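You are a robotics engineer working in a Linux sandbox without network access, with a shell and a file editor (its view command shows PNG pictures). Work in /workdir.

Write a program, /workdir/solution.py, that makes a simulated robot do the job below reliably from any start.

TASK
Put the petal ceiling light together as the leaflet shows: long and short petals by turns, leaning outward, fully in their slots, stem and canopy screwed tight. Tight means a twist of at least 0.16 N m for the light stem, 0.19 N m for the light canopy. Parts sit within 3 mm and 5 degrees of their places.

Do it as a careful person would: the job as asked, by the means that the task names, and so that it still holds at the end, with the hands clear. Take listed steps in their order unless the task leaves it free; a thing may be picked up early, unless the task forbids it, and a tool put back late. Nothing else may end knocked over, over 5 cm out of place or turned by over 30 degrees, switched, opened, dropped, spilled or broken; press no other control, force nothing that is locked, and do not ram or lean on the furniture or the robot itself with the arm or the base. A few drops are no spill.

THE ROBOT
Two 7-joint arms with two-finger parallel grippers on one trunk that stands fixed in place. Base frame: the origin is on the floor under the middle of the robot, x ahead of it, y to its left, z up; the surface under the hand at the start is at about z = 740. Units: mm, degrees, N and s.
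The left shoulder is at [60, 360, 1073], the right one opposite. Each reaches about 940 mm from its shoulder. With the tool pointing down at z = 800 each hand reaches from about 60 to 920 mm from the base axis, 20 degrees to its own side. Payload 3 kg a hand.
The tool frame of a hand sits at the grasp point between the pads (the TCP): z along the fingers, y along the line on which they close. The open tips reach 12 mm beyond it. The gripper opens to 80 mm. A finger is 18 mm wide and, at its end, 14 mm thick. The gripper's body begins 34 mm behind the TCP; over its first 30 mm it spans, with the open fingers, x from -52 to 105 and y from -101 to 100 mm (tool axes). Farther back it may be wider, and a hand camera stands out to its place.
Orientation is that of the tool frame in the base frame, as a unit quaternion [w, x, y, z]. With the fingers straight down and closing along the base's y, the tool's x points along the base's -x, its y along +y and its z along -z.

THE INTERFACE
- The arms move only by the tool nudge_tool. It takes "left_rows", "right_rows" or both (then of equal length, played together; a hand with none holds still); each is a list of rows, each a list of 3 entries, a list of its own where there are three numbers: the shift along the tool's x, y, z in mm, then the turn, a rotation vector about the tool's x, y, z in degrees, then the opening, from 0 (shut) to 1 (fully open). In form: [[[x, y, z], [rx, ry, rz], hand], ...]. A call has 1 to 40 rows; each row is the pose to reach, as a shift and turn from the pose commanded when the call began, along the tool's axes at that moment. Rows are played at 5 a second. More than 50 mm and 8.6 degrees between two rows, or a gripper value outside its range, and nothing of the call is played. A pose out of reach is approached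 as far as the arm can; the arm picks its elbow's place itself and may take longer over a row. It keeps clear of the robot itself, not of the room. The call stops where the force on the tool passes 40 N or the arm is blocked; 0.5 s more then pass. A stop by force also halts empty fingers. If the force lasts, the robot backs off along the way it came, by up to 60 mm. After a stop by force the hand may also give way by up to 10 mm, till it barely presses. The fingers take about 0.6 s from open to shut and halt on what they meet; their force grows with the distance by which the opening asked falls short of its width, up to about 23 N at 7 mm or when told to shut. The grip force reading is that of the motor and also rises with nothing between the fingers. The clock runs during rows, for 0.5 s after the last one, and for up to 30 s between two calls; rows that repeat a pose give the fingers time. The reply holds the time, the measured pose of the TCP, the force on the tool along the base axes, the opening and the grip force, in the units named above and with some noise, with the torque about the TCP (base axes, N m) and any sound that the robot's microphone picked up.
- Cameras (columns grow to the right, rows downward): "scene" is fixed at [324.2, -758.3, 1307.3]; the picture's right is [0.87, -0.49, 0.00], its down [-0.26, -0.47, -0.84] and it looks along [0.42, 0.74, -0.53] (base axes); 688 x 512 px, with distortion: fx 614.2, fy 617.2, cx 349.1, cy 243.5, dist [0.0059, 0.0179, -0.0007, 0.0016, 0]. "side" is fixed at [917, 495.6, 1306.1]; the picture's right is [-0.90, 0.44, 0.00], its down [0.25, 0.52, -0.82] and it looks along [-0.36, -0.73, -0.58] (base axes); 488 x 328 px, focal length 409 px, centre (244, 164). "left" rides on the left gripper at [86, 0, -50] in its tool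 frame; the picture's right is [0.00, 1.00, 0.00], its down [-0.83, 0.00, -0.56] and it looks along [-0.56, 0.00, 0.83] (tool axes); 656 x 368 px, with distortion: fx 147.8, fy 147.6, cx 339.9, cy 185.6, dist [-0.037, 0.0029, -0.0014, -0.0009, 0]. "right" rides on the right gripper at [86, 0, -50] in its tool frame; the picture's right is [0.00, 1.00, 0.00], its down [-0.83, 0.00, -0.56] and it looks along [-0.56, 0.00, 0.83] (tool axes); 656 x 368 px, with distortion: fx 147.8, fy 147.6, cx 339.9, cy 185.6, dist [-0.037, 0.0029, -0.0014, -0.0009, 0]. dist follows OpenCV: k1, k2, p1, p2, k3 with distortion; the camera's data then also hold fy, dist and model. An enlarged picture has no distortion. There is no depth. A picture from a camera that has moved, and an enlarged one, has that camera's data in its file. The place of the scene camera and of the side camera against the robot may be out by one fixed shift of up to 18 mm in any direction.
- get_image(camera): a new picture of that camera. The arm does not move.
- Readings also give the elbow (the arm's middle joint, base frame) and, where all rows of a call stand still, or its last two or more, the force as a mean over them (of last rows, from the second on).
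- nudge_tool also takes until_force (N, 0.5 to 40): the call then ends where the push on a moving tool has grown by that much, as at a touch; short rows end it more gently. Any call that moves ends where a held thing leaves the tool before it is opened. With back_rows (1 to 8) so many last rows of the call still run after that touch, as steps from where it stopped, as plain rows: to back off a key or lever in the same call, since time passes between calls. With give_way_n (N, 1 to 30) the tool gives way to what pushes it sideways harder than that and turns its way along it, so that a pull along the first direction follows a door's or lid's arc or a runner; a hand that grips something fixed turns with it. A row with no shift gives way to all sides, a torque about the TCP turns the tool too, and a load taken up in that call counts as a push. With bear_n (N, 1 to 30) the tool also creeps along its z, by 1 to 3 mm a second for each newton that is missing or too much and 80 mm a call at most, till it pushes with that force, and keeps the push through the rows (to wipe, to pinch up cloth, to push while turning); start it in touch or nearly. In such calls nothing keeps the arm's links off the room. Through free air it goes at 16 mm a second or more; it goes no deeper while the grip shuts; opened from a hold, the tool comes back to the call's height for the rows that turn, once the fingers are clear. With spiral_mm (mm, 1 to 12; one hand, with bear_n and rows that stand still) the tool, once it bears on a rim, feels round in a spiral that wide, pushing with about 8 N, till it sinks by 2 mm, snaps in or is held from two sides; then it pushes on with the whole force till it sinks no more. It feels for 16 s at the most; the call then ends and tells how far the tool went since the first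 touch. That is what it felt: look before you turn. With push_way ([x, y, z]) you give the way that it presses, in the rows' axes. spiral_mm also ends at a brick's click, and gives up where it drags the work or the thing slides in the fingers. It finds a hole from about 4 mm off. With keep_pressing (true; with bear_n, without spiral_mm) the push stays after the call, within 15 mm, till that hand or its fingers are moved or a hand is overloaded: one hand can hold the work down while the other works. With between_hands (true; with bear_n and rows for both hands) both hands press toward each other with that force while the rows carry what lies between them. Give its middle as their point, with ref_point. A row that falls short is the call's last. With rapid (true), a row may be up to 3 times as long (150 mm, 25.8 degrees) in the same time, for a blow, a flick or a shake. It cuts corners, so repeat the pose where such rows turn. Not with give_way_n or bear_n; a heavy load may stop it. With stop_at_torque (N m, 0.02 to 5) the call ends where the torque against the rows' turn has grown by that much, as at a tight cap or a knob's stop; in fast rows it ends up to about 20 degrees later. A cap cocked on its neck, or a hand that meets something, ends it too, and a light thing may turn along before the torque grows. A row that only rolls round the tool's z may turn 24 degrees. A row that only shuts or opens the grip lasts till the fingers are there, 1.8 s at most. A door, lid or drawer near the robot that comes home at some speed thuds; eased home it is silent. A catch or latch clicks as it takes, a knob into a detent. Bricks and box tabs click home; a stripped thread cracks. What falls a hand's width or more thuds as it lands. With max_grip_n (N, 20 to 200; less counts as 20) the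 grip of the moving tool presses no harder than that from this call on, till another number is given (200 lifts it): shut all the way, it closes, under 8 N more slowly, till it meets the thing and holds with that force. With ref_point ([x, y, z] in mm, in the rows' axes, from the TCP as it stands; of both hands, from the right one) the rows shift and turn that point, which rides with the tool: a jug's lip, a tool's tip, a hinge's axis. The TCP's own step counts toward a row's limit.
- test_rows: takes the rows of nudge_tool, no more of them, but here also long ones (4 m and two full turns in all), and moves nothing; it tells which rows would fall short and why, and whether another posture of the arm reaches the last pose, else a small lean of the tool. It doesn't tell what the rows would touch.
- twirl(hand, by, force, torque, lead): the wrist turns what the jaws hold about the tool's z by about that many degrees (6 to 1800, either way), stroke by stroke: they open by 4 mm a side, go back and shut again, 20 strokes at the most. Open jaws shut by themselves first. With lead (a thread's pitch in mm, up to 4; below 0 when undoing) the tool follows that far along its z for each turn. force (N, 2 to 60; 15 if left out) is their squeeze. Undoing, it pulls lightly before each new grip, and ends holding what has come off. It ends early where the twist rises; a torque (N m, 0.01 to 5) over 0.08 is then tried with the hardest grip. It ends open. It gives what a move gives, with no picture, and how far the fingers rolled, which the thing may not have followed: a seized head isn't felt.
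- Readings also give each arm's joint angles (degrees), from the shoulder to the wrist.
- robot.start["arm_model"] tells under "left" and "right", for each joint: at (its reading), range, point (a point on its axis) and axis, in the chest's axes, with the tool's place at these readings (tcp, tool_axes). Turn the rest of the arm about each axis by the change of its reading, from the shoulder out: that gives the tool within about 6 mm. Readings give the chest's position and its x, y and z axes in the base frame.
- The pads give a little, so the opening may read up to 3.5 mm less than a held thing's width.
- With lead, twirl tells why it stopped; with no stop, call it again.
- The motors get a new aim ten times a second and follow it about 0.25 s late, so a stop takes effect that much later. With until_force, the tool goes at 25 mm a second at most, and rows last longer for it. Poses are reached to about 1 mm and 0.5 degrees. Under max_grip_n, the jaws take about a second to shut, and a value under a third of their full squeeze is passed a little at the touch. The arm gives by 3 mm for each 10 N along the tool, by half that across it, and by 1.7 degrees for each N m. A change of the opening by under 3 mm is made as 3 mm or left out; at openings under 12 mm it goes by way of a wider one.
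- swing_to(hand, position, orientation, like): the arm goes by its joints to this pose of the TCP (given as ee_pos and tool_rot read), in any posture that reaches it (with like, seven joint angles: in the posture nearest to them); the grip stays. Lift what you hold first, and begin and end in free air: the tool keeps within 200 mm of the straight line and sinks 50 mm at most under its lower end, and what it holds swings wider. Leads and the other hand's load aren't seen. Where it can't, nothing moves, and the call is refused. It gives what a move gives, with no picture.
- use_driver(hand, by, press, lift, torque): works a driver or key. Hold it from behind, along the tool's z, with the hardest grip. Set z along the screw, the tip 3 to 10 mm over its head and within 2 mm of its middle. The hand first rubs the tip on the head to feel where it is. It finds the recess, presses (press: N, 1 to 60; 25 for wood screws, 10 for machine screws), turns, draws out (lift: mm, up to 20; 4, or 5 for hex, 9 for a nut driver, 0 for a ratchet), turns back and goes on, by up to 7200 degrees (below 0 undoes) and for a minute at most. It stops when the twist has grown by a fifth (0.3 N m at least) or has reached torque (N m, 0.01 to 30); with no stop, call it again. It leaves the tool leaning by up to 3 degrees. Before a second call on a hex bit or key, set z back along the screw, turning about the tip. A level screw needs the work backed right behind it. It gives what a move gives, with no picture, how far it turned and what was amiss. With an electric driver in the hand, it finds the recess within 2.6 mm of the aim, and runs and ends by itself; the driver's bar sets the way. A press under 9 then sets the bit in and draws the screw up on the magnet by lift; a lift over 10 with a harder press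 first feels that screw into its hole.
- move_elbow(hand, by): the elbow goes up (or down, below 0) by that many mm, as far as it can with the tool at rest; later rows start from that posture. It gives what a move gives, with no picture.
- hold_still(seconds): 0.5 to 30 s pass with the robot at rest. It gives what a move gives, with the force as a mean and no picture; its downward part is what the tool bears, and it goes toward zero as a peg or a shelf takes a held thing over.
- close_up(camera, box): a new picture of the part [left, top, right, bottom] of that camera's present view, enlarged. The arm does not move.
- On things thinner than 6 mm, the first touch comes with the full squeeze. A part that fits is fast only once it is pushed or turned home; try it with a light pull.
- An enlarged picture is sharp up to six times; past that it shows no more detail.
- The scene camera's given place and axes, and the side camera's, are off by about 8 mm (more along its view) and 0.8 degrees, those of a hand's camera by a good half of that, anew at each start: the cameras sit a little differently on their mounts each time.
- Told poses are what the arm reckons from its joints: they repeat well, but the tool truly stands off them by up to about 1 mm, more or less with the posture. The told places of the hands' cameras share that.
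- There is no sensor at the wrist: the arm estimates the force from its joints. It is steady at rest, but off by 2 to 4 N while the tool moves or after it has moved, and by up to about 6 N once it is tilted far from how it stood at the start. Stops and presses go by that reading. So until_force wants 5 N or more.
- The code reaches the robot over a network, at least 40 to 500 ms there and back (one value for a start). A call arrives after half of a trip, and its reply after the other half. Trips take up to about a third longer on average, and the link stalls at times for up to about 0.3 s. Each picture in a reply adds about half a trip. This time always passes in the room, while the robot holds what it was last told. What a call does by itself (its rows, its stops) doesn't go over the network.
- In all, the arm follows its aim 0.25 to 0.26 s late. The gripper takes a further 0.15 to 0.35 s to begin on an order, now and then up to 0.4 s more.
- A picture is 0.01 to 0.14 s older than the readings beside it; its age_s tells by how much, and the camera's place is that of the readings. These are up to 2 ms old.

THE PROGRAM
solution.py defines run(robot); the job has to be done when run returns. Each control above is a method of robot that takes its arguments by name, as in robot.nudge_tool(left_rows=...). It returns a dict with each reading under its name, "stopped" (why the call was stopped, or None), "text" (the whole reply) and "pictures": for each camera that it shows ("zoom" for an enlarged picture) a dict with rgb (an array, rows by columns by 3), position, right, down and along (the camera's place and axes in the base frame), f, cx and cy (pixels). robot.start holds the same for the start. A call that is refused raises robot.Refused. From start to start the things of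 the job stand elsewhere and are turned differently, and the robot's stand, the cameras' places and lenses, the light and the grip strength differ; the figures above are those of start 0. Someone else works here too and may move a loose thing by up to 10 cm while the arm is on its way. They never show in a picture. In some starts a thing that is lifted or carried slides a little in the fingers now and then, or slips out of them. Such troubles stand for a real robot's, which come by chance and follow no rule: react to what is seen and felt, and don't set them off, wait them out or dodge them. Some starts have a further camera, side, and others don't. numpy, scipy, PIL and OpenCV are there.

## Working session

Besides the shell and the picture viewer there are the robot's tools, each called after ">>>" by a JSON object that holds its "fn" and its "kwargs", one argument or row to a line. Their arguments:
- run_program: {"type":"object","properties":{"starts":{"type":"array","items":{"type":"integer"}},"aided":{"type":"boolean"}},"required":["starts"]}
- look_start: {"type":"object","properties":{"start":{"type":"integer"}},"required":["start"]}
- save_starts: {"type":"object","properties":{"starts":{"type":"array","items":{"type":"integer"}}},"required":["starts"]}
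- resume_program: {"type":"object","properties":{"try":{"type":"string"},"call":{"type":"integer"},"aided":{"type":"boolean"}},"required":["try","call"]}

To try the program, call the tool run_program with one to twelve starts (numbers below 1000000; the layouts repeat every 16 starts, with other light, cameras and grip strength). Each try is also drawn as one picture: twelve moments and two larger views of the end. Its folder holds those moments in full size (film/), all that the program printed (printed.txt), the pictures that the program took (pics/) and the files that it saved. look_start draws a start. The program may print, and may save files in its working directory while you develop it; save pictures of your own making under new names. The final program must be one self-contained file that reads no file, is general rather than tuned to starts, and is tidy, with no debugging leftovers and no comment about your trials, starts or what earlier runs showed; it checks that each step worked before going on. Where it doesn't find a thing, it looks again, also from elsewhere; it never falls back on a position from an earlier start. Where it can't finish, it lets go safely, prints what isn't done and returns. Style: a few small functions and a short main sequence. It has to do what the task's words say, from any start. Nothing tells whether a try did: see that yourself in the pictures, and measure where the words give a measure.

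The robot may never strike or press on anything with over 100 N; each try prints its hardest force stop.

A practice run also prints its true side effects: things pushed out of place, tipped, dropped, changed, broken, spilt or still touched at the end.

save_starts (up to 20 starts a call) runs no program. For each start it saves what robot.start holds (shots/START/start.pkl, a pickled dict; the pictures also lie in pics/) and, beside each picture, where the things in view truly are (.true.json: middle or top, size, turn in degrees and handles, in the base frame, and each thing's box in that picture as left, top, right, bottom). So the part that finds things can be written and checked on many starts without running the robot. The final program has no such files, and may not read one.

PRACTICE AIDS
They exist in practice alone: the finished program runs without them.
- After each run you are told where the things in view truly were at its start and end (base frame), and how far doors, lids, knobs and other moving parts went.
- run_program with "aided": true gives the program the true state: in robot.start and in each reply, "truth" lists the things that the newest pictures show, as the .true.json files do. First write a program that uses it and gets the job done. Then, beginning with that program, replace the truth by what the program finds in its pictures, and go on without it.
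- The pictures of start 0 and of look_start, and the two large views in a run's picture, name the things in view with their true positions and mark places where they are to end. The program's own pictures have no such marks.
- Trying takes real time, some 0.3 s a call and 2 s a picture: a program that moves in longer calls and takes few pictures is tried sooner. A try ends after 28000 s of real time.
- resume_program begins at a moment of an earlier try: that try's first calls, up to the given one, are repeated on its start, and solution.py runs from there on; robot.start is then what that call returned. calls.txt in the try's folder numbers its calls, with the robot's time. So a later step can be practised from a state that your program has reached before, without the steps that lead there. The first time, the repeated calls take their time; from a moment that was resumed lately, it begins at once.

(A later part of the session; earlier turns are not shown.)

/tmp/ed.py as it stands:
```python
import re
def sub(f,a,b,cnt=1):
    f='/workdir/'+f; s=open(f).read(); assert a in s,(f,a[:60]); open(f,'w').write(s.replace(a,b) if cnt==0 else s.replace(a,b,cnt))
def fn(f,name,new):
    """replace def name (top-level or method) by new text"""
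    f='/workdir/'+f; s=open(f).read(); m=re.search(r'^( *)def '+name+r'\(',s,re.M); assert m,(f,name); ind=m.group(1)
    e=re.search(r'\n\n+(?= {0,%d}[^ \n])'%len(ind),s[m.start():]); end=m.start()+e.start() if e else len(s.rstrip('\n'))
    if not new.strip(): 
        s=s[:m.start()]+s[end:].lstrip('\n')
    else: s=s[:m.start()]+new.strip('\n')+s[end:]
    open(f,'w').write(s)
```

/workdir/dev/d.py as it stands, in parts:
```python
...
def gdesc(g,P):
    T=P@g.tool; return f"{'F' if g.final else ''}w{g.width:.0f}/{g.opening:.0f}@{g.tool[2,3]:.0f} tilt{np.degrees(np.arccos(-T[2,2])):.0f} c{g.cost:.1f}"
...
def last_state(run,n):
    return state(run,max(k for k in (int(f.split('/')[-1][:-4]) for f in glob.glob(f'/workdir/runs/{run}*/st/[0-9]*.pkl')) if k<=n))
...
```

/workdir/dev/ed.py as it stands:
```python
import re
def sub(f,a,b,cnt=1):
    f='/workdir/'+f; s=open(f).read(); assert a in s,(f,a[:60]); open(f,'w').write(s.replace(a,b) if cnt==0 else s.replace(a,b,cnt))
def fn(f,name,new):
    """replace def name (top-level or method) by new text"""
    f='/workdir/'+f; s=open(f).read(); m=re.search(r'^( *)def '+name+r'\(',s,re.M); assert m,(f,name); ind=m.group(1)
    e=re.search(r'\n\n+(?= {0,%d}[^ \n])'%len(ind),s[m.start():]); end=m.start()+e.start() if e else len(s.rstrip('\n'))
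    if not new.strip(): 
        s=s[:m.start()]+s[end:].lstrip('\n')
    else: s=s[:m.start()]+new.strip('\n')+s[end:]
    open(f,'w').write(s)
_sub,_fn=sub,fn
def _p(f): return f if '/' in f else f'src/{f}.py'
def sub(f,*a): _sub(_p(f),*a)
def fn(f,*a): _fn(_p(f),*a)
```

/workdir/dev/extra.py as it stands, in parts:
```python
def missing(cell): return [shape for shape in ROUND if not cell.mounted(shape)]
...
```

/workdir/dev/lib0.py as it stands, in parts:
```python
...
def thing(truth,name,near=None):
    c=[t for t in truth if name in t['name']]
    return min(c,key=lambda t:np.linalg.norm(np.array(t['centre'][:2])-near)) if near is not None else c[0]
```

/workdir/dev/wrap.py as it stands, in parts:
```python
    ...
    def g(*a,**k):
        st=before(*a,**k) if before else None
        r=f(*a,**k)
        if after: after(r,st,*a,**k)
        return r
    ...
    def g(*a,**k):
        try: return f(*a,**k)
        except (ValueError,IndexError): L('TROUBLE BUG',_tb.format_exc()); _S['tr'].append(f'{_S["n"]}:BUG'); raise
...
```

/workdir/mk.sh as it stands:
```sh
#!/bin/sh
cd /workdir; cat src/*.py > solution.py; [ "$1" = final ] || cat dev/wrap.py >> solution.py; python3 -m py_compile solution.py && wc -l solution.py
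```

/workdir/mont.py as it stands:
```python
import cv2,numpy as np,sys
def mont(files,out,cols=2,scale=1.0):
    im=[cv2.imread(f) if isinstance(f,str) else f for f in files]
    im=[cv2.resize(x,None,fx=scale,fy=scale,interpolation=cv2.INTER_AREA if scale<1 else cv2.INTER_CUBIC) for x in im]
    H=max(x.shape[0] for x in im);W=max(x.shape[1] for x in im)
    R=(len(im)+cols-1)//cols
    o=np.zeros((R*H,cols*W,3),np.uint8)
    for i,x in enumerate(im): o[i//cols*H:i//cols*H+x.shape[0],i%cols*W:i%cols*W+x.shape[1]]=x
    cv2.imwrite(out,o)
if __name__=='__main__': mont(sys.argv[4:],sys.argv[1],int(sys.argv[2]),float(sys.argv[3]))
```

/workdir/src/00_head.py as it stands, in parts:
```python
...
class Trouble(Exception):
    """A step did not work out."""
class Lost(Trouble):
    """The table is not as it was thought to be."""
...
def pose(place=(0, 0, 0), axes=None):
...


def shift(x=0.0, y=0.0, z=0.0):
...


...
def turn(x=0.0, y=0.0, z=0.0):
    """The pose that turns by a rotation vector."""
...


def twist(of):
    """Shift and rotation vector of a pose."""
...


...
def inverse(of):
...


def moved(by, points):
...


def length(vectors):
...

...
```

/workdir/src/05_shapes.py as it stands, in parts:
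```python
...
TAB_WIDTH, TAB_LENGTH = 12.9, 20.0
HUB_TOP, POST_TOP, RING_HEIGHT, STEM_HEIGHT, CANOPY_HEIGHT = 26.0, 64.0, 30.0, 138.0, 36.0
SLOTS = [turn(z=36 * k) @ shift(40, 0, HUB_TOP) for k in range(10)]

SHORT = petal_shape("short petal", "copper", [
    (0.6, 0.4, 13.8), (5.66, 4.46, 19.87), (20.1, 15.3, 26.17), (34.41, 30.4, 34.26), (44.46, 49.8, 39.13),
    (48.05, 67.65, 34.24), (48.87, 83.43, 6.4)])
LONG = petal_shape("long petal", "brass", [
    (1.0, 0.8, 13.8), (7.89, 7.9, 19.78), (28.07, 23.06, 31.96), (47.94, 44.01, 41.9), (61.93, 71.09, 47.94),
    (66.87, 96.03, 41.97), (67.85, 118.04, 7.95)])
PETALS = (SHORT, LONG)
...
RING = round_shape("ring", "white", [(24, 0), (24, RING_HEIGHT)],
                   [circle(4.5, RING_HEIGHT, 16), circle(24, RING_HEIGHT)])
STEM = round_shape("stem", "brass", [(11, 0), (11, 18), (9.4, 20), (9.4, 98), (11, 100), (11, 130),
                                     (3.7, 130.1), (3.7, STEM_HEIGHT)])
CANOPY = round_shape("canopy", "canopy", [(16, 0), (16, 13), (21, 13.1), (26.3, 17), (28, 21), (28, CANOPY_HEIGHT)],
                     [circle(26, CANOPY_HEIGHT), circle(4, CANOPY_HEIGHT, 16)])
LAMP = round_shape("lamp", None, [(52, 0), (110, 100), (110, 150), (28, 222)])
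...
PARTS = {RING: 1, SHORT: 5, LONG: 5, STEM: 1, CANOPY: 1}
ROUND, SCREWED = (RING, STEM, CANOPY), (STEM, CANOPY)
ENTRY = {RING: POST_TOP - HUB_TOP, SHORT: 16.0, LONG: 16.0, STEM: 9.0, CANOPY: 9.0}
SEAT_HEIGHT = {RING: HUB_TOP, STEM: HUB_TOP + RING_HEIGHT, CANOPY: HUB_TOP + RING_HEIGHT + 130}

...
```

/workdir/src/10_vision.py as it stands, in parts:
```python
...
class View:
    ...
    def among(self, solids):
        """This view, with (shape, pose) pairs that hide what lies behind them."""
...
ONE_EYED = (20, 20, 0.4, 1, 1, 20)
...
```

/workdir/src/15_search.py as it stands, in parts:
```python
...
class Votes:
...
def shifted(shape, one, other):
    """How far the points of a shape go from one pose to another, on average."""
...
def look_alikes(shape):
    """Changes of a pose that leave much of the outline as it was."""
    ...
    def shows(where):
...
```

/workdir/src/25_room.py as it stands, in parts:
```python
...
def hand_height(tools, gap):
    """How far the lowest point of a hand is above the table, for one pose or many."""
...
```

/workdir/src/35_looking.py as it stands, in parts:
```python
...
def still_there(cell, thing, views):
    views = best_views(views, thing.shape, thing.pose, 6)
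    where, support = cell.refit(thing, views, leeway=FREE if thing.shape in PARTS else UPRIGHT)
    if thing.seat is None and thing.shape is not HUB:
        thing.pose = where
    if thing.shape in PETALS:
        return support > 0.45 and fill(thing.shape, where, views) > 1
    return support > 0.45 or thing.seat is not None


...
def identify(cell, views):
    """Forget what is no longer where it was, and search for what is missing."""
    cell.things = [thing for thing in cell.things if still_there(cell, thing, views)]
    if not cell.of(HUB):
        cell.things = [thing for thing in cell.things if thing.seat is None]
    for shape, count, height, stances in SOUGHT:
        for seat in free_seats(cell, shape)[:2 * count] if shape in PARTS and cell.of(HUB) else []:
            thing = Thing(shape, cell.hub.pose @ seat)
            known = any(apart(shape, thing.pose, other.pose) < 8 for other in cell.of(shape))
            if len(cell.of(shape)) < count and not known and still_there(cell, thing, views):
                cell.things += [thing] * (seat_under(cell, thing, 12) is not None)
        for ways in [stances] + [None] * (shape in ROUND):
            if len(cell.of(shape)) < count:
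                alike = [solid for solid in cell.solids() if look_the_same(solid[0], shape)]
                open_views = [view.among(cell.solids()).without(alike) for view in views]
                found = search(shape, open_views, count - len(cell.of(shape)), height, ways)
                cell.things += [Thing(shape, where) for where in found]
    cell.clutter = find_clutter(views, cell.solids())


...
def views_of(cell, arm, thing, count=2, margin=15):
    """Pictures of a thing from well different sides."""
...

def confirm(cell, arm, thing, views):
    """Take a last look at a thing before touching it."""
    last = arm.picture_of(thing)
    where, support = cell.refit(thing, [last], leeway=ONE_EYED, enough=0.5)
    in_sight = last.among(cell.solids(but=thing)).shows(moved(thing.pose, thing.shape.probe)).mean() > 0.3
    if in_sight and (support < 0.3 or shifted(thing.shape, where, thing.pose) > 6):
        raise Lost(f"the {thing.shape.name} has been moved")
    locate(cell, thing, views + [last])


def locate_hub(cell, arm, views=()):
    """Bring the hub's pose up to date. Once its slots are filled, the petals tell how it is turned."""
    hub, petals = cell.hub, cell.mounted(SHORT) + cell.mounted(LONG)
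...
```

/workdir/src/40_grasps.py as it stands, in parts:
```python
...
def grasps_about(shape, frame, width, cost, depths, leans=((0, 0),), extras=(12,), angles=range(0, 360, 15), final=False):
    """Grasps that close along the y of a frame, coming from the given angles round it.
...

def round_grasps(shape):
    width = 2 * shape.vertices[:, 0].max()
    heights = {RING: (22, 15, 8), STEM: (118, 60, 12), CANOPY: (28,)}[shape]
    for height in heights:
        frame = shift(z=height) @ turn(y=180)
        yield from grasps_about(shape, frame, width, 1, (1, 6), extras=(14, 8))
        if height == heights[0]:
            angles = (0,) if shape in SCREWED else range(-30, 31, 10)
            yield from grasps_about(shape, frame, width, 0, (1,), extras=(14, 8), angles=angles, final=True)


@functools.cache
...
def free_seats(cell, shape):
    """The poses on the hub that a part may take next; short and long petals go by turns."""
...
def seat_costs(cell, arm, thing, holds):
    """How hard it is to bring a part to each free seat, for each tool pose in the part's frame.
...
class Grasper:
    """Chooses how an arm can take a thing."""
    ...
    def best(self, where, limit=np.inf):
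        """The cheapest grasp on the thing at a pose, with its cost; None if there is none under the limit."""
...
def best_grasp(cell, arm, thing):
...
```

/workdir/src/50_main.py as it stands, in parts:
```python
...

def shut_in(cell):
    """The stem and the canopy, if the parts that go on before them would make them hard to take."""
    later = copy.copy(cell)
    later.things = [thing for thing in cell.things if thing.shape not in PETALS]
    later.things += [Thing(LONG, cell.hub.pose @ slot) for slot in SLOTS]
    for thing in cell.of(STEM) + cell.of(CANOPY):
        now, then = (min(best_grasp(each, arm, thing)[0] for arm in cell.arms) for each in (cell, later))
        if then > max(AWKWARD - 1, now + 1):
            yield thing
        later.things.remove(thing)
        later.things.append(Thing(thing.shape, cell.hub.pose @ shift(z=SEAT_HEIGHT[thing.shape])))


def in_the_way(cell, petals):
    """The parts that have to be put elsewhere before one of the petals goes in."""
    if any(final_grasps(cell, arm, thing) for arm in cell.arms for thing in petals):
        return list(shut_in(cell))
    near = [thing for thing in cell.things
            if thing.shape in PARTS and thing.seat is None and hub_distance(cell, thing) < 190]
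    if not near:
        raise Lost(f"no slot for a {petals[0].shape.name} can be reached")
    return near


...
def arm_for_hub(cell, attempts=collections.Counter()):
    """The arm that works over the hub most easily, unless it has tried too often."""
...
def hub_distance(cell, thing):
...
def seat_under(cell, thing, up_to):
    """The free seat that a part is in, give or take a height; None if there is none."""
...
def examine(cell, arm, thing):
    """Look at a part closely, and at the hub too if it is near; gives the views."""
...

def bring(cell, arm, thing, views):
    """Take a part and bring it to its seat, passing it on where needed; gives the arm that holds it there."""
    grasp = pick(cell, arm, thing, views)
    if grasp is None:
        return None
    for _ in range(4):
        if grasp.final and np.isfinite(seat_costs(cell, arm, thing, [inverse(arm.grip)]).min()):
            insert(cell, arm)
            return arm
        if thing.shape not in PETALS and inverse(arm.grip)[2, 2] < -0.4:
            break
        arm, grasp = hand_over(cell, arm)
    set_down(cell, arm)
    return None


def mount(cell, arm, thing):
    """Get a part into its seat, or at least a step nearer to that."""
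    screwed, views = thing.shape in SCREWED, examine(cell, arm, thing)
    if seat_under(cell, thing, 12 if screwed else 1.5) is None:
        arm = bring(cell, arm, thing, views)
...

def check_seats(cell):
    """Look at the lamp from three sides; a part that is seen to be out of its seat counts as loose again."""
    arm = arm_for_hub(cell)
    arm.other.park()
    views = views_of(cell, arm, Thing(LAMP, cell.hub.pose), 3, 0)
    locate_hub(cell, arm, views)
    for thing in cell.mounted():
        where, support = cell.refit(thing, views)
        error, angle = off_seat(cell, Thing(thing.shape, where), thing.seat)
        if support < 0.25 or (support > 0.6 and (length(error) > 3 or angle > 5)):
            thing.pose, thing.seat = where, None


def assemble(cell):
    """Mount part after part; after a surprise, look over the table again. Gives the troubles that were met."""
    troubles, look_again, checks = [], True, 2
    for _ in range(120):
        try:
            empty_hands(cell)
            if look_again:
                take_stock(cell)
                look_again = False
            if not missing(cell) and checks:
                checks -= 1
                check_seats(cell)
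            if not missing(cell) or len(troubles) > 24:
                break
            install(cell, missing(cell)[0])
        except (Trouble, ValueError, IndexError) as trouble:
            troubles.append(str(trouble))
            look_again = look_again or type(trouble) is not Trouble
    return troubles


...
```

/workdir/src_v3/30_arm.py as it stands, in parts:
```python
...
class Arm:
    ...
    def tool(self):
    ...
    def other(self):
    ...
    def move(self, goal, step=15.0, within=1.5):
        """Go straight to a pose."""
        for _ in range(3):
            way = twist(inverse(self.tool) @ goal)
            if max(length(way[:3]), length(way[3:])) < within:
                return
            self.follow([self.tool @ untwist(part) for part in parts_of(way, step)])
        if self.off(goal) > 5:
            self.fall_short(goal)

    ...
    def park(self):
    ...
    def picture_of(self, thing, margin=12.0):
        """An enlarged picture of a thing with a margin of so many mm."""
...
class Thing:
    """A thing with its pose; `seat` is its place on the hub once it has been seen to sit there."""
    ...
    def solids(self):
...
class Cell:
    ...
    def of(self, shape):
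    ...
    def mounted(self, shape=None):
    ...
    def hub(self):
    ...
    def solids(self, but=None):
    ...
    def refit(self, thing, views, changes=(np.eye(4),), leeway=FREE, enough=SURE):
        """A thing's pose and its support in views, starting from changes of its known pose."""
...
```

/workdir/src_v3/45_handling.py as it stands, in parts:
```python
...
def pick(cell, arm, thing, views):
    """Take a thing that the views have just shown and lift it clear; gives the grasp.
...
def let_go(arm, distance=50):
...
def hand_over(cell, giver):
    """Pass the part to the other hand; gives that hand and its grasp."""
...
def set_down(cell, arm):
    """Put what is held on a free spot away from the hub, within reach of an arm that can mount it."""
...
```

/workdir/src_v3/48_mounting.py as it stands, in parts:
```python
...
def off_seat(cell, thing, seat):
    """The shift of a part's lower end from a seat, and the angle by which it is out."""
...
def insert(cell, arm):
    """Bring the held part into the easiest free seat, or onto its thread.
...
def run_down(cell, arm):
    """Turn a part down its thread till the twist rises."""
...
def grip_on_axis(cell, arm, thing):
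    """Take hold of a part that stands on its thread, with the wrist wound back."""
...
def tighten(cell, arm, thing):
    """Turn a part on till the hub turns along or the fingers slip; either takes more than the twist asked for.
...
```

```bash
cd /workdir/dev; cat > p.py <<'E'
from ed import *
fn('35_looking','locate','''def right_way_up(shape, where):
    """The ring is alike at both ends, and the stem cannot stand on its stud."""
    if where[:3, 2] @ (-0.3, 0, 1) < {RING: 0, STEM: -0.6}.get(shape, -np.inf):
        return where @ shift(z=RING_HEIGHT if shape is RING else STEM_HEIGHT - STUD) @ turn(x=180)
    return where


def locate(cell, thing, views):
    """Bring a thing's pose up to date."""
    where, support = cell.refit(thing, views, look_alikes(thing.shape))
    if support < 0.45:
        raise Lost(f"the {thing.shape.name} is not where it was")
    thing.pose = right_way_up(thing.shape, where)
''')
fn('35_looking','confirm','''def confirm(cell, arm, thing, views):
    """Take a last look at a thing before touching it."""
    last, before = arm.picture_of(thing), thing.pose
    where, support = cell.refit(thing, [last], leeway=ONE_EYED, enough=0.5)
    in_sight = last.among(cell.solids(but=thing)).shows(moved(before, thing.shape.probe)).mean() > 0.3
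    if in_sight and (support < 0.3 or shifted(thing.shape, before, where) > 6):
        raise Lost(f"the {thing.shape.name} has been moved")
    where, support = cell.refit(thing, views + [last], enough=0.6)
    if support < 0.4 or shifted(thing.shape, before, where) > 6:
        raise Lost(f"the {thing.shape.name} lies otherwise than was thought")
    thing.pose = where
''')
sub('35_looking','''        thing.pose = where
    if thing.shape in PETALS:''','''        thing.pose = right_way_up(thing.shape, where)
    if thing.shape in PETALS:''')
sub('35_looking','[Thing(shape, where) for where in found]','[Thing(shape, right_way_up(shape, where)) for where in found]')
sub('05_shapes','''HUB_TOP, POST_TOP, RING_HEIGHT, STEM_HEIGHT, CANOPY_HEIGHT = 26.0, 64.0, 30.0, 138.0, 36.0
''','''HUB_TOP, POST_TOP, RING_HEIGHT, STEM_HEIGHT, STUD, CANOPY_HEIGHT = 26.0, 64.0, 30.0, 138.0, 8.0, 36.0
''')
sub('05_shapes','HUB_TOP + RING_HEIGHT + 130}','HUB_TOP + RING_HEIGHT + STEM_HEIGHT - STUD}')
sub('30_arm','''        """Go straight to a pose."""
        for _ in range(3):
            way = twist(inverse(self.tool) @ goal)
''','''        """Go straight to a pose nearby."""
        for _ in range(3):
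            way = twist(inverse(self.tool) @ goal)
            if length(way[3:]) > 25:
                raise Trouble(f"the {self.name} hand would have to turn too far in a tight spot")
''')
fn('40_grasps','round_grasps','''def round_grasps(shape):
    """Grasps across a round part. From far off its axis, it cannot be stood up without the other hand."""
    width = 2 * shape.vertices[:, 0].max()
    top, *lower = {RING: (22, 15, 8), STEM: (118, 60, 12), CANOPY: (28,)}[shape]
    for height in (top, *lower):
        frame, cost = shift(z=height) @ turn(y=180), 1 + (shape is STEM and height != top)
        yield from grasps_about(shape, frame, width, cost, (1, 6, 8), extras=(14, 8), angles=range(-45, 46, 15))
        yield from grasps_about(shape, frame, width, 6 - cost, (1, 6), extras=(14, 8), angles=range(60, 301, 15))
    yield from grasps_about(shape, shift(z=top) @ turn(y=180), width, 0, (1,), extras=(14, 8),
                            angles=(0,) if shape in SCREWED else range(-30, 31, 10), final=True)
''')
fn('50_main','bring','''def bring(cell, arm, thing, views):
    """Take a part and bring it to its seat, passing it on where needed; gives the arm that holds it there.

    A part that is not held as it has to be, as a screwed one is along its axis, is put down to be taken anew.
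    """
    grasp = pick(cell, arm, thing, views)
    if grasp is None:
        return None
    for _ in range(4):
        hold = inverse(arm.grip)
        askew = thing.shape in SCREWED and hold[2, 2] > -np.cos(np.radians(3.5))
        if grasp.final and not askew and np.isfinite(seat_costs(cell, arm, thing, [hold]).min()):
            insert(cell, arm)
            return arm
        if thing.shape in ROUND and hold[2, 2] < -0.52:
            break
        arm, grasp = hand_over(cell, arm)
    set_down(cell, arm)
    return None
''')
fn('50_main','mount','''def on_thread(cell, thing):
    """Whether a part may have caught on its thread, so that a pull on it would lift the hub."""
    if thing.shape not in SCREWED:
        return False
    error, angle = off_seat(cell, thing, free_seats(cell, thing.shape)[0])
    return length(error[:2]) < 6 and abs(error[2]) < 14 and angle < 12


def mount(cell, arm, thing):
    """Get a part into its seat, or at least a step nearer to that."""
    screwed, views = thing.shape in SCREWED, examine(cell, arm, thing)
    if on_thread(cell, thing):
        grip_on_axis(cell, arm, thing)
    elif seat_under(cell, thing, 1.5) is None:
        arm = bring(cell, arm, thing, views)
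        if arm is None:
            return
    if arm.opening == 0:
        if screwed:
            run_down(cell, arm)
        let_go(arm)
        examine(cell, arm, thing)
    seat = seat_under(cell, thing, 1.5)
    if seat is not None and (not screwed or tighten(cell, arm, thing)):
        thing.seat = seat
''')
E
python3 p.py; grep -n "opening == 0\|set_opening(0)\|plan.opening" ../src/*.py
```

```text
../src/45_handling.py:25:    arm.set_opening(0)
../src/45_handling.py:106:    taker.set_opening(0)
../src/46_dragging.py:137:    arm.set_opening(plan.opening)
../src/48_mounting.py:83:    arm.set_opening(0)
../src/50_main.py:117:    if arm.opening == 0:
../src/50_main.py:147:        elif arm.opening == 0:
```

```bash
cd /workdir/dev; cat > p.py <<'E'
from ed import *
fn('50_main','check_seats','''def check_seats(cell):
    """Look at the lamp from three sides; a petal that is not seen in its seat counts as loose again."""
    arm = arm_for_hub(cell)
    arm.other.park()
    views = views_of(cell, arm, Thing(LAMP, cell.hub.pose), 3, 0)
    locate_hub(cell, arm, views)
    for thing in cell.mounted(SHORT) + cell.mounted(LONG):
        where, support = cell.refit(thing, views)
        error, angle = off_seat(cell, Thing(thing.shape, where), thing.seat)
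        if support < 0.25 or (support > 0.6 and (length(error) > 3 or angle > 5)):
            thing.pose, thing.seat = where, None
''')
sub('50_main','troubles, look_again, checks = [], True, 2','troubles, look_again, checks_at = [], True, [[STEM, CANOPY], []]')
sub('50_main','''            if not missing(cell) and checks:
                checks -= 1
''','''            if missing(cell) in checks_at:
                checks_at.remove(missing(cell))
''')
sub('50_main','''    for thing in cell.of(STEM) + cell.of(CANOPY):
        now,''','''    for thing in loose_parts(cell, [STEM]) + loose_parts(cell, [CANOPY]):
        now,''')
sub('50_main','''    near = [thing for thing in cell.things
            if thing.shape in PARTS and thing.seat is None and hub_distance(cell, thing) < 190]
''','''    near = [thing for thing in loose_parts(cell, PARTS) if hub_distance(cell, thing) < 190]
''')
sub('50_main','''def shut_in(cell):''','''def loose_parts(cell, shapes):
    return [thing for shape in shapes for thing in cell.of(shape) if thing.seat is None and not on_thread(cell, thing)]


def shut_in(cell):''')
sub('50_main','loose_parts(cell, [STEM]) + loose_parts(cell, [CANOPY])','loose_parts(cell, SCREWED)')
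E
python3 p.py; mv extra.py extra_drop.py; cd ..; ./mk.sh; cd dev; python3 - <<'E'
from d import *
for run,n,sh in(('028_start105',184,RING),('028_start104',270,RING),('028_start109',210,STEM),('028_start107',215,STEM),('028_start107',326,CANOPY),('028_start109',320,CANOPY)):
    c=last_state(run,n+5); th=c.of(sh)[0]; th.pose=right_way_up(sh,th.pose)
    for a in c.arms:
        t=time.time(); cost,g=best_grasp(c,a,th); print(run,sh.name,th.pose[:3,3].round(),th.pose[:3,2],a.name,round(cost,1),g and (gdesc(g,th.pose),g.tool[2,2].round(2)),round(time.time()-t,1))
E
```

```text
2280 solution.py
028_start105 ring [ 496. -398.  756.] [-0.45 -0.45  0.77] right 1.7 ('Fw48/62@23 tilt17 c1.1', np.float64(-0.87)) 1.4
028_start105 ring [ 496. -398.  756.] [-0.45 -0.45  0.77] left 13.0 ('w48/62@25 tilt39 c5.2', np.float64(-0.5)) 2.7
028_start104 ring [548. 364. 763.] [-0.95  0.32 -0.01] right inf None 1.8
028_start104 ring [548. 364. 763.] [-0.95  0.32 -0.01] left 10.5 ('w48/62@22 tilt4 c5.0', np.float64(-0.0)) 1.9
028_start109 stem [432. 389. 750.] [ 0.44 -0.9  -0.  ] right 10.6 ('w22/36@118 tilt2 c5.2', np.float64(-0.0)) 0.4
028_start109 stem [432. 389. 750.] [ 0.44 -0.9  -0.  ] left 9.0 ('w22/36@60 tilt2 c4.2', np.float64(0.0)) 0.3
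028_start107 stem [ 436. -573.  751.] [ 0.92  0.39 -0.01] right 9.4 ('w22/36@118 tilt1 c5.2', np.float64(0.0)) 0.4
028_start107 stem [ 436. -573.  751.] [ 0.92  0.39 -0.01] left inf None 0.4
028_start107 canopy [ 708. -448.  786.] [-0. -0. -1.] right 9.3 ('w56/70@22 tilt0 c5.2', np.float64(1.0)) 0.5
028_start107 canopy [ 708. -448.  786.] [-0. -0. -1.] left inf None 0.9
028_start109 canopy [ 528. -268.  775.] [ 0.  0. -1.] right 9.4 ('w56/70@22 tilt0 c5.2', np.float64(1.0)) 0.5
028_start109 canopy [ 528. -268.  775.] [ 0.  0. -1.] left inf None 0.3
```

```bash
cd /workdir/dev; python3 - <<'E'
from d import *
c=last_state('028_start109',215); 
for sh,P in((STEM,shift(480,250,751)@turn(z=-64)@turn(y=90)@shift(z=-69)),(STEM,shift(480,250,751)@turn(z=180)@turn(y=90)@shift(z=-69)),(RING,shift(480,250,764)@turn(z=160)@turn(y=90)@shift(z=-15))):
  th=c.of(sh)[0]; th.pose=P
  for a in c.arms:
    G=Grasper(c,a,th); T=th.pose@G.tools; m=(G.tools[:,2,2]<-.6)&(T[:,2,2]<-.6); h=hand_height(T[m],G.openings[m])
    cost,g=G.best(th.pose); print(sh.name,a.name,m.sum(),(h>.8).sum(),h.max().round(1),round(cost,1),g and (gdesc(g,th.pose),g.tool[2,2].round(2)))
E
```

```text
stem right 168 4 1.8 7.4 ('w22/36@124 tilt45 c1.6', np.float64(-0.71))
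stem left 168 4 1.8 7.2 ('w22/36@124 tilt45 c1.6', np.float64(-0.71))
stem right 168 4 1.8 7.7 ('w22/36@124 tilt45 c1.6', np.float64(-0.71))
stem left 168 4 1.8 8.3 ('w22/36@12 tilt0 c4.2', np.float64(0.0))
ring right 448 96 14.8 7.3 ('w48/62@26 tilt45 c1.2', np.float64(-0.71))
ring left 448 96 14.8 9.2 ('w48/62@8 tilt15 c5.0', np.float64(0.26))
```

>>> {"fn": "run_program", "kwargs": {
  "starts": [112,114,116,120,121,122,123,127],
  "aided": true
}}

```text
start 112: the program ran to its end; ended at 2128 s after 903 calls; force stops 0; side effects: none; picture: runs/029_start112/film.png
truly, at the start (base frame, mm): ceiling light hub middle [644.0, -115.0, 772.0], turned 76.0 degrees; long brass petal middle [551.0, -275.0, 746.0], turned -162.0 degrees; long brass petal middle [579.0, -434.0, 813.0], turned -83.0 degrees; long brass petal middle [721.0, -270.0, 746.0], turned 125.0 degrees; long brass petal middle [702.0, -419.0, 813.0], turned -83.0 degrees; long brass petal middle [763.0, -412.0, 813.0], turned -83.0 degrees; short copper petal middle [798.0, 116.0, 751.0], turned 39.0 degrees; short copper petal middle [747.0, 22.0, 797.0], turned 90.0 degrees; short copper petal middle [702.0, 172.0, 746.0], turned -155.0 degrees; short copper petal middle [655.0, 120.0, 746.0], turned 151.0 degrees; short copper petal middle [503.0, -10.0, 746.0], turned -78.0 degrees; opal light ring middle [482.0, -194.0, 755.0], turned 76.0 degrees; light stem middle [790.0, -180.0, 817.0], turned 90.0 degrees; light canopy middle [790.0, -260.0, 766.0], turned 90.0 degrees; miniature lamp middle [635.0, 175.0, 757.0], turned -94.0 degrees; miniature yellow cushion middle [565.0, 275.0, 753.0], turned -91.0 degrees
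truly, at the end (base frame, mm): ceiling light hub middle [645.0, -111.0, 772.0], turned 67.0 degrees; long brass petal middle [569.0, -104.0, 818.0], turned 175.0 degrees; long brass petal middle [710.0, -71.0, 818.0], turned 31.0 degrees; long brass petal middle [615.0, -181.0, 818.0], turned -113.0 degrees; long brass petal middle [628.0, -36.0, 818.0], turned 103.0 degrees; long brass petal middle [702.0, -161.0, 818.0], turned -41.0 degrees; short copper petal middle [710.0, -117.0, 801.0], turned -5.0 degrees; short copper petal middle [671.0, -50.0, 801.0], turned 67.0 degrees; short copper petal middle [659.0, -175.0, 801.0], turned -77.0 degrees; short copper petal middle [588.0, -145.0, 801.0], turned -149.0 degrees; short copper petal middle [595.0, -67.0, 801.0], turned 139.0 degrees; opal light ring middle [645.0, -111.0, 781.0], turned -139.0 degrees; light stem middle [645.0, -111.0, 865.0], turned 108.0 degrees; light canopy middle [645.0, -111.0, 944.0], turned 153.0 degrees
calls 903 t2128 cpu439 mem401 [1, 5, 5, 1, 1] ['179:left arm has no clear way']

start 114: the program ran to its end; ended at 2630 s after 1141 calls; force stops 0; side effects: none; picture: runs/029_start114/film.png
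truly, at the start (base frame, mm): ceiling light hub middle [590.0, -123.0, 772.0], turned 21.0 degrees; long brass petal middle [460.0, -277.0, 756.0], turned 115.0 degrees; long brass petal middle [599.0, -462.0, 748.0], turned -135.0 degrees; long brass petal middle [706.0, -303.0, 746.0], turned -172.0 degrees; long brass petal middle [775.0, -396.0, 813.0], turned -85.0 degrees; long brass petal middle [837.0, -391.0, 813.0], turned -85.0 degrees; short copper petal middle [779.0, 24.0, 797.0], turned 85.0 degrees; short copper petal middle [690.0, -103.0, 746.0], turned -67.0 degrees; short copper petal middle [656.0, 34.0, 797.0], turned 85.0 degrees; short copper petal middle [594.0, 40.0, 797.0], turned 85.0 degrees; short copper petal middle [478.0, 72.0, 746.0], turned -106.0 degrees; opal light ring middle [833.0, -112.0, 763.0], turned 92.0 degrees; light stem middle [836.0, -191.0, 817.0], turned 92.0 degrees; light canopy middle [840.0, -258.0, 766.0], turned -156.0 degrees; miniature lamp middle [685.0, 175.0, 757.0], turned -94.0 degrees; miniature plant middle [755.0, 165.0, 764.0], turned -83.0 degrees
truly, at the end (base frame, mm): ceiling light hub middle [589.0, -125.0, 772.0], turned 12.0 degrees; long brass petal middle [640.0, -68.0, 818.0], turned 48.0 degrees; long brass petal middle [581.0, -201.0, 818.0], turned -96.0 degrees; long brass petal middle [515.0, -141.0, 818.0], turned -168.0 degrees; long brass petal middle [659.0, -156.0, 818.0], turned -24.0 degrees; long brass petal middle [551.0, -59.0, 818.0], turned 120.0 degrees; short copper petal middle [545.0, -174.0, 801.0], turned -132.0 degrees; short copper petal middle [529.0, -98.0, 801.0], turned 156.0 degrees; short copper petal middle [596.0, -59.0, 801.0], turned 84.0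 degrees; short copper petal middle [622.0, -182.0, 801.0], turned -60.0 degrees; short copper petal middle [654.0, -111.0, 801.0], turned 12.0 degrees; opal light ring middle [589.0, -125.0, 781.0], turned -77.0 degrees; light stem middle [589.0, -125.0, 865.0], turned -166.0 degrees; light canopy middle [589.0, -125.0, 944.0], turned 26.0 degrees
calls 1141 t2630 cpu499 mem404 [1, 5, 5, 1, 1] ['658:long petal slipped from between fingers', '866:canopy is not in right hand', '926:canopy is not in right hand', '991:canopy is not in right hand']

start 116: the program ran to its end; ended at 2135 s after 906 calls; force stops 0; side effects: none; picture: runs/029_start116/film.png
truly, at the start (base frame, mm): ceiling light hub middle [516.0, -128.0, 772.0], turned 106.0 degrees; long brass petal middle [384.0, -315.0, 746.0], turned -52.0 degrees; long brass petal middle [623.0, -392.0, 813.0], turned -90.0 degrees; long brass petal middle [669.0, -240.0, 756.0], turned 100.0 degrees; long brass petal middle [747.0, -392.0, 813.0], turned -90.0 degrees; long brass petal middle [809.0, -392.0, 813.0], turned -90.0 degrees; short copper petal middle [833.0, 104.0, 748.0], turned 109.0 degrees; short copper petal middle [661.0, -80.0, 746.0], turned -12.0 degrees; short copper petal middle [685.0, 22.0, 797.0], turned 90.0 degrees; short copper petal middle [623.0, 22.0, 797.0], turned 90.0 degrees; short copper petal middle [398.0, 52.0, 746.0], turned -83.0 degrees; opal light ring middle [671.0, -133.0, 755.0], turned -17.0 degrees; light stem middle [795.0, -163.0, 817.0], turned 90.0 degrees; light canopy middle [795.0, -243.0, 766.0], turned 90.0 degrees; miniature lamp middle [635.0, 175.0, 757.0], turned -94.0 degrees; miniature plant middle [705.0, 165.0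, 764.0], turned -83.0 degrees
truly, at the end (base frame, mm): ceiling light hub middle [517.0, -127.0, 772.0], turned 93.0 degrees; long brass petal middle [446.0, -155.0, 818.0], turned -159.0 degrees; long brass petal middle [559.0, -63.0, 818.0], turned 57.0 degrees; long brass petal middle [469.0, -68.0, 818.0], turned 129.0 degrees; long brass petal middle [591.0, -147.0, 818.0], turned -15.0 degrees; long brass petal middle [521.0, -203.0, 818.0], turned -87.0 degrees; short copper petal middle [513.0, -61.0, 801.0], turned 93.0 degrees; short copper petal middle [578.0, -103.0, 801.0], turned 21.0 degrees; short copper petal middle [481.0, -182.0, 801.0], turned -123.0 degrees; short copper petal middle [453.0, -110.0, 801.0], turned 165.0 degrees; short copper petal middle [559.0, -178.0, 801.0], turned -51.0 degrees; opal light ring middle [516.0, -127.0, 781.0], turned -146.0 degrees; light stem middle [517.0, -127.0, 865.0], turned -22.0 degrees; light canopy middle [517.0, -127.0, 944.0], turned 103.0 degrees
calls 906 t2135 cpu431 mem386 [1, 5, 5, 1, 1] ['275:short petal is not in left hand']

start 120: the program ran to its end; ended at 2239 s after 890 calls; force stops 0; side effects: none; picture: runs/029_start120/film.png
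truly, at the start (base frame, mm): ceiling light hub middle [578.0, -37.0, 772.0], turned -71.0 degrees; long brass petal middle [595.0, -326.0, 747.0], turned -145.0 degrees; long brass petal middle [570.0, -274.0, 813.0], turned -84.0 degrees; long brass petal middle [631.0, -267.0, 813.0], turned -84.0 degrees; long brass petal middle [799.0, -411.0, 746.0], turned -12.0 degrees; long brass petal middle [755.0, -254.0, 813.0], turned -84.0 degrees; short copper petal middle [809.0, 172.0, 797.0], turned 90.0 degrees; short copper petal middle [675.0, 64.0, 746.0], turned 31.0 degrees; short copper petal middle [685.0, 172.0, 797.0], turned 90.0 degrees; short copper petal middle [623.0, 172.0, 797.0], turned 90.0 degrees; short copper petal middle [453.0, 136.0, 746.0], turned -93.0 degrees; opal light ring middle [696.0, -101.0, 755.0], turned 12.0 degrees; light stem middle [790.0, -30.0, 817.0], turned 90.0 degrees; light canopy middle [790.0, -110.0, 766.0], turned 90.0 degrees; brass petal block middle [630.0, -260.0, 751.0], turned -84.0 degrees; miniature lamp middle [635.0, 325.0, 757.0], turned -94.0 degrees
truly, at the end (base frame, mm): ceiling light hub middle [582.0, -33.0, 772.0], turned -94.0 degrees; long brass petal middle [511.0, -6.0, 818.0], turned 158.0 degrees; long brass petal middle [586.0, 43.0, 818.0], turned 86.0 degrees; long brass petal middle [622.0, -98.0, 818.0], turned -58.0 degrees; long brass petal middle [655.0, -15.0, 818.0], turned 14.0 degrees; long brass petal middle [533.0, -92.0, 818.0], turned -130.0 degrees; short copper petal middle [546.0, 22.0, 801.0], turned 122.0 degrees; short copper petal middle [577.0, -99.0, 801.0], turned -94.0 degrees; short copper petal middle [518.0, -49.0, 801.0], turned -166.0 degrees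; short copper petal middle [624.0, 17.0, 801.0], turned 50.0 degrees; short copper petal middle [643.0, -58.0, 801.0], turned -22.0 degrees; opal light ring middle [582.0, -33.0, 781.0], turned -70.0 degrees; light stem middle [582.0, -33.0, 865.0], turned 47.0 degrees; light canopy middle [582.0, -33.0, 944.0], turned 64.0 degrees; miniature orange cushion middle [555.0, 500.0, 753.0], turned -92.0 degrees; miniature yellow cushion middle [565.0, 425.0, 753.0], turned -91.0 degrees
calls 890 t2238 cpu401 mem380 [1, 5, 5, 1, 1] ['126:short petal is not in left hand']

start 121: the program ran to its end; ended at 2259 s after 996 calls; force stops 0; side effects: none; picture: runs/029_start121/film.png
truly, at the start (base frame, mm): ceiling light hub middle [555.0, -32.0, 772.0], turned 11.0 degrees; long brass petal middle [414.0, -184.0, 746.0], turned 121.0 degrees; long brass petal middle [623.0, -192.0, 813.0], turned -90.0 degrees; long brass petal middle [659.0, -46.0, 748.0], turned -110.0 degrees; long brass petal middle [747.0, -192.0, 813.0], turned -90.0 degrees; long brass petal middle [733.0, -341.0, 746.0], turned -131.0 degrees; short copper petal middle [855.0, 322.0, 746.0], turned 176.0 degrees; short copper petal middle [723.0, 211.0, 797.0], turned 92.0 degrees; short copper petal middle [651.0, 112.0, 746.0], turned -45.0 degrees; short copper petal middle [552.0, 94.0, 746.0], turned -26.0 degrees; short copper petal middle [456.0, 155.0, 746.0], turned -124.0 degrees; opal light ring middle [517.0, 323.0, 755.0], turned 55.0 degrees; light stem middle [790.0, 20.0, 817.0], turned 90.0 degrees; light canopy middle [774.0, -79.0, 766.0], turned 177.0 degrees; miniature lamp middle [635.0, 375.0, 757.0], turned -94.0 degrees; miniature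 yellow cushion middle [565.0, 475.0, 753.0], turned -91.0 degrees
truly, at the end (base frame, mm): ceiling light hub middle [558.0, -34.0, 772.0], turned 3.0 degrees; long brass petal middle [617.0, 13.0, 818.0], turned 39.0 degrees; long brass petal middle [530.0, 37.0, 818.0], turned 111.0 degrees; long brass petal middle [621.0, -76.0, 818.0], turned -33.0 degrees; long brass petal middle [481.0, -38.0, 818.0], turned -177.0 degrees; long brass petal middle [537.0, -108.0, 818.0], turned -105.0 degrees; short copper petal middle [502.0, 2.0, 801.0], turned 147.0 degrees; short copper petal middle [506.0, -76.0, 801.0], turned -141.0 degrees; short copper petal middle [623.0, -31.0, 801.0], turned 3.0 degrees; short copper petal middle [581.0, -96.0, 801.0], turned -69.0 degrees; short copper petal middle [575.0, 29.0, 801.0], turned 75.0 degrees; opal light ring middle [558.0, -35.0, 781.0], turned 89.0 degrees; light stem middle [558.0, -34.0, 865.0], turned -170.0 degrees; light canopy middle [558.0, -34.0, 944.0], turned 127.0 degrees; miniature orange cushion middle [555.0, 550.0, 753.0], turned -92.0 degrees; miniature yellow cushion middle [565.0, 475.0, 753.0], turned -91.0 degrees
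calls 996 t2259 cpu554 mem430 [1, 5, 5, 1, 1] ['657:right arm has no clear way']

start 122: the program ran to its end; ended at 2657 s after 1047 calls; force stops 0; side effects: none; picture: runs/029_start122/film.png
truly, at the start (base frame, mm): ceiling light hub middle [592.0, -42.0, 772.0], turned -127.0 degrees; long brass petal middle [441.0, -98.0, 746.0], turned -101.0 degrees; long brass petal middle [656.0, -281.0, 813.0], turned -91.0 degrees; long brass petal middle [718.0, -282.0, 813.0], turned -91.0 degrees; long brass petal middle [780.0, -283.0, 813.0], turned -91.0 degrees; long brass petal middle [842.0, -285.0, 813.0], turned -91.0 degrees; short copper petal middle [937.0, 260.0, 752.0], turned -159.0 degrees; short copper petal middle [781.0, 211.0, 773.0], turned 73.0 degrees; short copper petal middle [653.0, 140.0, 748.0], turned 171.0 degrees; short copper petal middle [638.0, 220.0, 797.0], turned 91.0 degrees; short copper petal middle [581.0, 122.0, 746.0], turned -134.0 degrees; opal light ring middle [719.0, -72.0, 755.0], turned 148.0 degrees; light stem middle [826.0, -64.0, 817.0], turned 94.0 degrees; light canopy middle [831.0, -144.0, 766.0], turned 94.0 degrees; brass petal block middle [718.0, -274.0, 751.0], turned -91.0 degrees; copper petal block middle [700.0, 223.0, 751.0], turned 91.0 degrees
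truly, at the end (base frame, mm): ceiling light hub middle [590.0, -38.0, 772.0], turned -137.0 degrees; long brass petal middle [523.0, -1.0, 818.0], turned 151.0 degrees; long brass petal middle [622.0, -107.0, 818.0], turned -65.0 degrees; long brass petal middle [605.0, 37.0, 818.0], turned 79.0 degrees; long brass petal middle [666.0, -28.0, 818.0], turned 7.0 degrees; long brass petal middle [534.0, -90.0, 818.0], turned -137.0 degrees; short copper petal middle [562.0, 22.0, 801.0], turned 115.0 degrees; short copper petal middle [648.0, -70.0, 801.0], turned -29.0 degrees; short copper petal middle [638.0, 7.0, 801.0], turned 43.0 degrees; short copper petal middle [525.0, -46.0, 801.0], turned -173.0 degrees; short copper petal middle [578.0, -103.0, 801.0], turned -101.0 degrees; opal light ring middle [590.0, -38.0, 781.0], turned -69.0 degrees; light stem middle [590.0, -38.0, 865.0], turned 114.0 degrees; light canopy middle [590.0, -38.0, 944.0], turned 133.0 degrees
calls 1047 t2657 cpu729 mem378 [1, 5, 5, 1, 1] ['517:short petal cannot be looked at']

start 123: the program ran to its end; ended at 2413 s after 1016 calls; force stops 0; side effects: none; picture: runs/029_start123/film.png
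truly, at the start (base frame, mm): ceiling light hub middle [537.0, -43.0, 772.0], turned 169.0 degrees; long brass petal middle [407.0, -125.0, 746.0], turned 108.0 degrees; long brass petal middle [623.0, -242.0, 813.0], turned -90.0 degrees; long brass petal middle [685.0, -242.0, 813.0], turned -90.0 degrees; long brass petal middle [747.0, -242.0, 813.0], turned -90.0 degrees; long brass petal middle [809.0, -242.0, 813.0], turned -90.0 degrees; short copper petal middle [816.0, 281.0, 748.0], turned 126.0 degrees; short copper petal middle [747.0, 172.0, 797.0], turned 90.0 degrees; short copper petal middle [700.0, 281.0, 751.0], turned 85.0 degrees; short copper petal middle [583.0, 235.0, 748.0], turned 41.0 degrees; short copper petal middle [440.0, 176.0, 748.0], turned -118.0 degrees; opal light ring middle [651.0, -78.0, 755.0], turned -115.0 degrees; light stem middle [753.0, -25.0, 817.0], turned 93.0 degrees; light canopy middle [757.0, -105.0, 766.0], turned 93.0 degrees; miniature lamp middle [635.0, 325.0, 757.0], turned -94.0 degrees; miniature side table middle [700.0, 390.0, 761.0], turned -88.0 degrees
truly, at the end (base frame, mm): ceiling light hub middle [538.0, -44.0, 772.0], turned 160.0 degrees; long brass petal middle [491.0, -104.0, 818.0], turned -128.0 degrees; long brass petal middle [580.0, -107.0, 818.0], turned -56.0 degrees; long brass petal middle [540.0, 32.0, 818.0], turned 88.0 degrees; long brass petal middle [611.0, -23.0, 818.0], turned 16.0 degrees; long brass petal middle [466.0, -18.0, 818.0], turned 160.0 degrees; short copper petal middle [475.0, -62.0, 801.0], turned -164.0 degrees; short copper petal middle [579.0, 8.0, 801.0], turned 52.0 degrees; short copper petal middle [600.0, -66.0, 801.0], turned -20.0 degrees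; short copper petal middle [535.0, -110.0, 801.0], turned -92.0 degrees; short copper petal middle [501.0, 11.0, 801.0], turned 124.0 degrees; opal light ring middle [537.0, -44.0, 781.0], turned -69.0 degrees; light stem middle [538.0, -44.0, 865.0], turned 7.0 degrees; light canopy middle [538.0, -44.0, 944.0], turned 69.0 degrees; miniature orange cushion middle [555.0, 500.0, 753.0], turned -92.0 degrees; miniature yellow cushion middle [565.0, 425.0, 753.0], turned -91.0 degrees
calls 1016 t2413 cpu578 mem382 [1, 5, 5, 1, 1] ['89:ring is not in right hand']

start 127: the program ran to its end; ended at 2416 s after 1070 calls; force stops 0; side effects: none; picture: runs/029_start127/film.png
truly, at the start (base frame, mm): ceiling light hub middle [677.0, 33.0, 772.0], turned 15.0 degrees; long brass petal middle [515.0, -335.0, 748.0], turned -141.0 degrees; long brass petal middle [521.0, -268.0, 813.0], turned -82.0 degrees; long brass petal middle [518.0, -206.0, 753.0], turned 64.0 degrees; long brass petal middle [644.0, -252.0, 813.0], turned -82.0 degrees; long brass petal middle [705.0, -244.0, 813.0], turned -82.0 degrees; short copper petal middle [809.0, 172.0, 797.0], turned 90.0 degrees; short copper petal middle [747.0, 172.0, 797.0], turned 90.0 degrees; short copper petal middle [685.0, 172.0, 797.0], turned 90.0 degrees; short copper petal middle [623.0, 172.0, 797.0], turned 90.0 degrees; short copper petal middle [450.0, 12.0, 746.0], turned -119.0 degrees; opal light ring middle [538.0, 285.0, 755.0], turned -135.0 degrees; light stem middle [791.0, -30.0, 817.0], turned 89.0 degrees; light canopy middle [766.0, -100.0, 766.0], turned -125.0 degrees; miniature lamp middle [635.0, 325.0, 757.0], turned -94.0 degrees; brass petal block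 middle [581.0, -252.0, 751.0], turned -82.0 degrees
truly, at the end (base frame, mm): ceiling light hub middle [675.0, 34.0, 772.0], turned 9.0 degrees; long brass petal middle [730.0, 87.0, 818.0], turned 45.0 degrees; long brass petal middle [600.0, 23.0, 818.0], turned -171.0 degrees; long brass petal middle [743.0, -1.0, 818.0], turned -27.0 degrees; long brass petal middle [663.0, -42.0, 818.0], turned -99.0 degrees; long brass petal middle [641.0, 102.0, 818.0], turned 117.0 degrees; short copper petal middle [740.0, 43.0, 801.0], turned 9.0 degrees; short copper petal middle [686.0, 99.0, 801.0], turned 81.0 degrees; short copper petal middle [628.0, -12.0, 801.0], turned -135.0 degrees; short copper petal middle [616.0, 64.0, 801.0], turned 153.0 degrees; short copper petal middle [704.0, -26.0, 801.0], turned -63.0 degrees; opal light ring middle [676.0, 34.0, 781.0], turned -129.0 degrees; light stem middle [675.0, 34.0, 865.0], turned 180.0 degrees; light canopy middle [675.0, 34.0, 944.0], turned 72.0 degrees; miniature orange cushion middle [555.0, 500.0, 753.0], turned -92.0 degrees; miniature yellow cushion middle [565.0, 425.0, 753.0], turned -91.0 degrees
calls 1070 t2416 cpu578 mem422 [1, 5, 5, 1, 1] ['294:short petal is not in left hand']
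```

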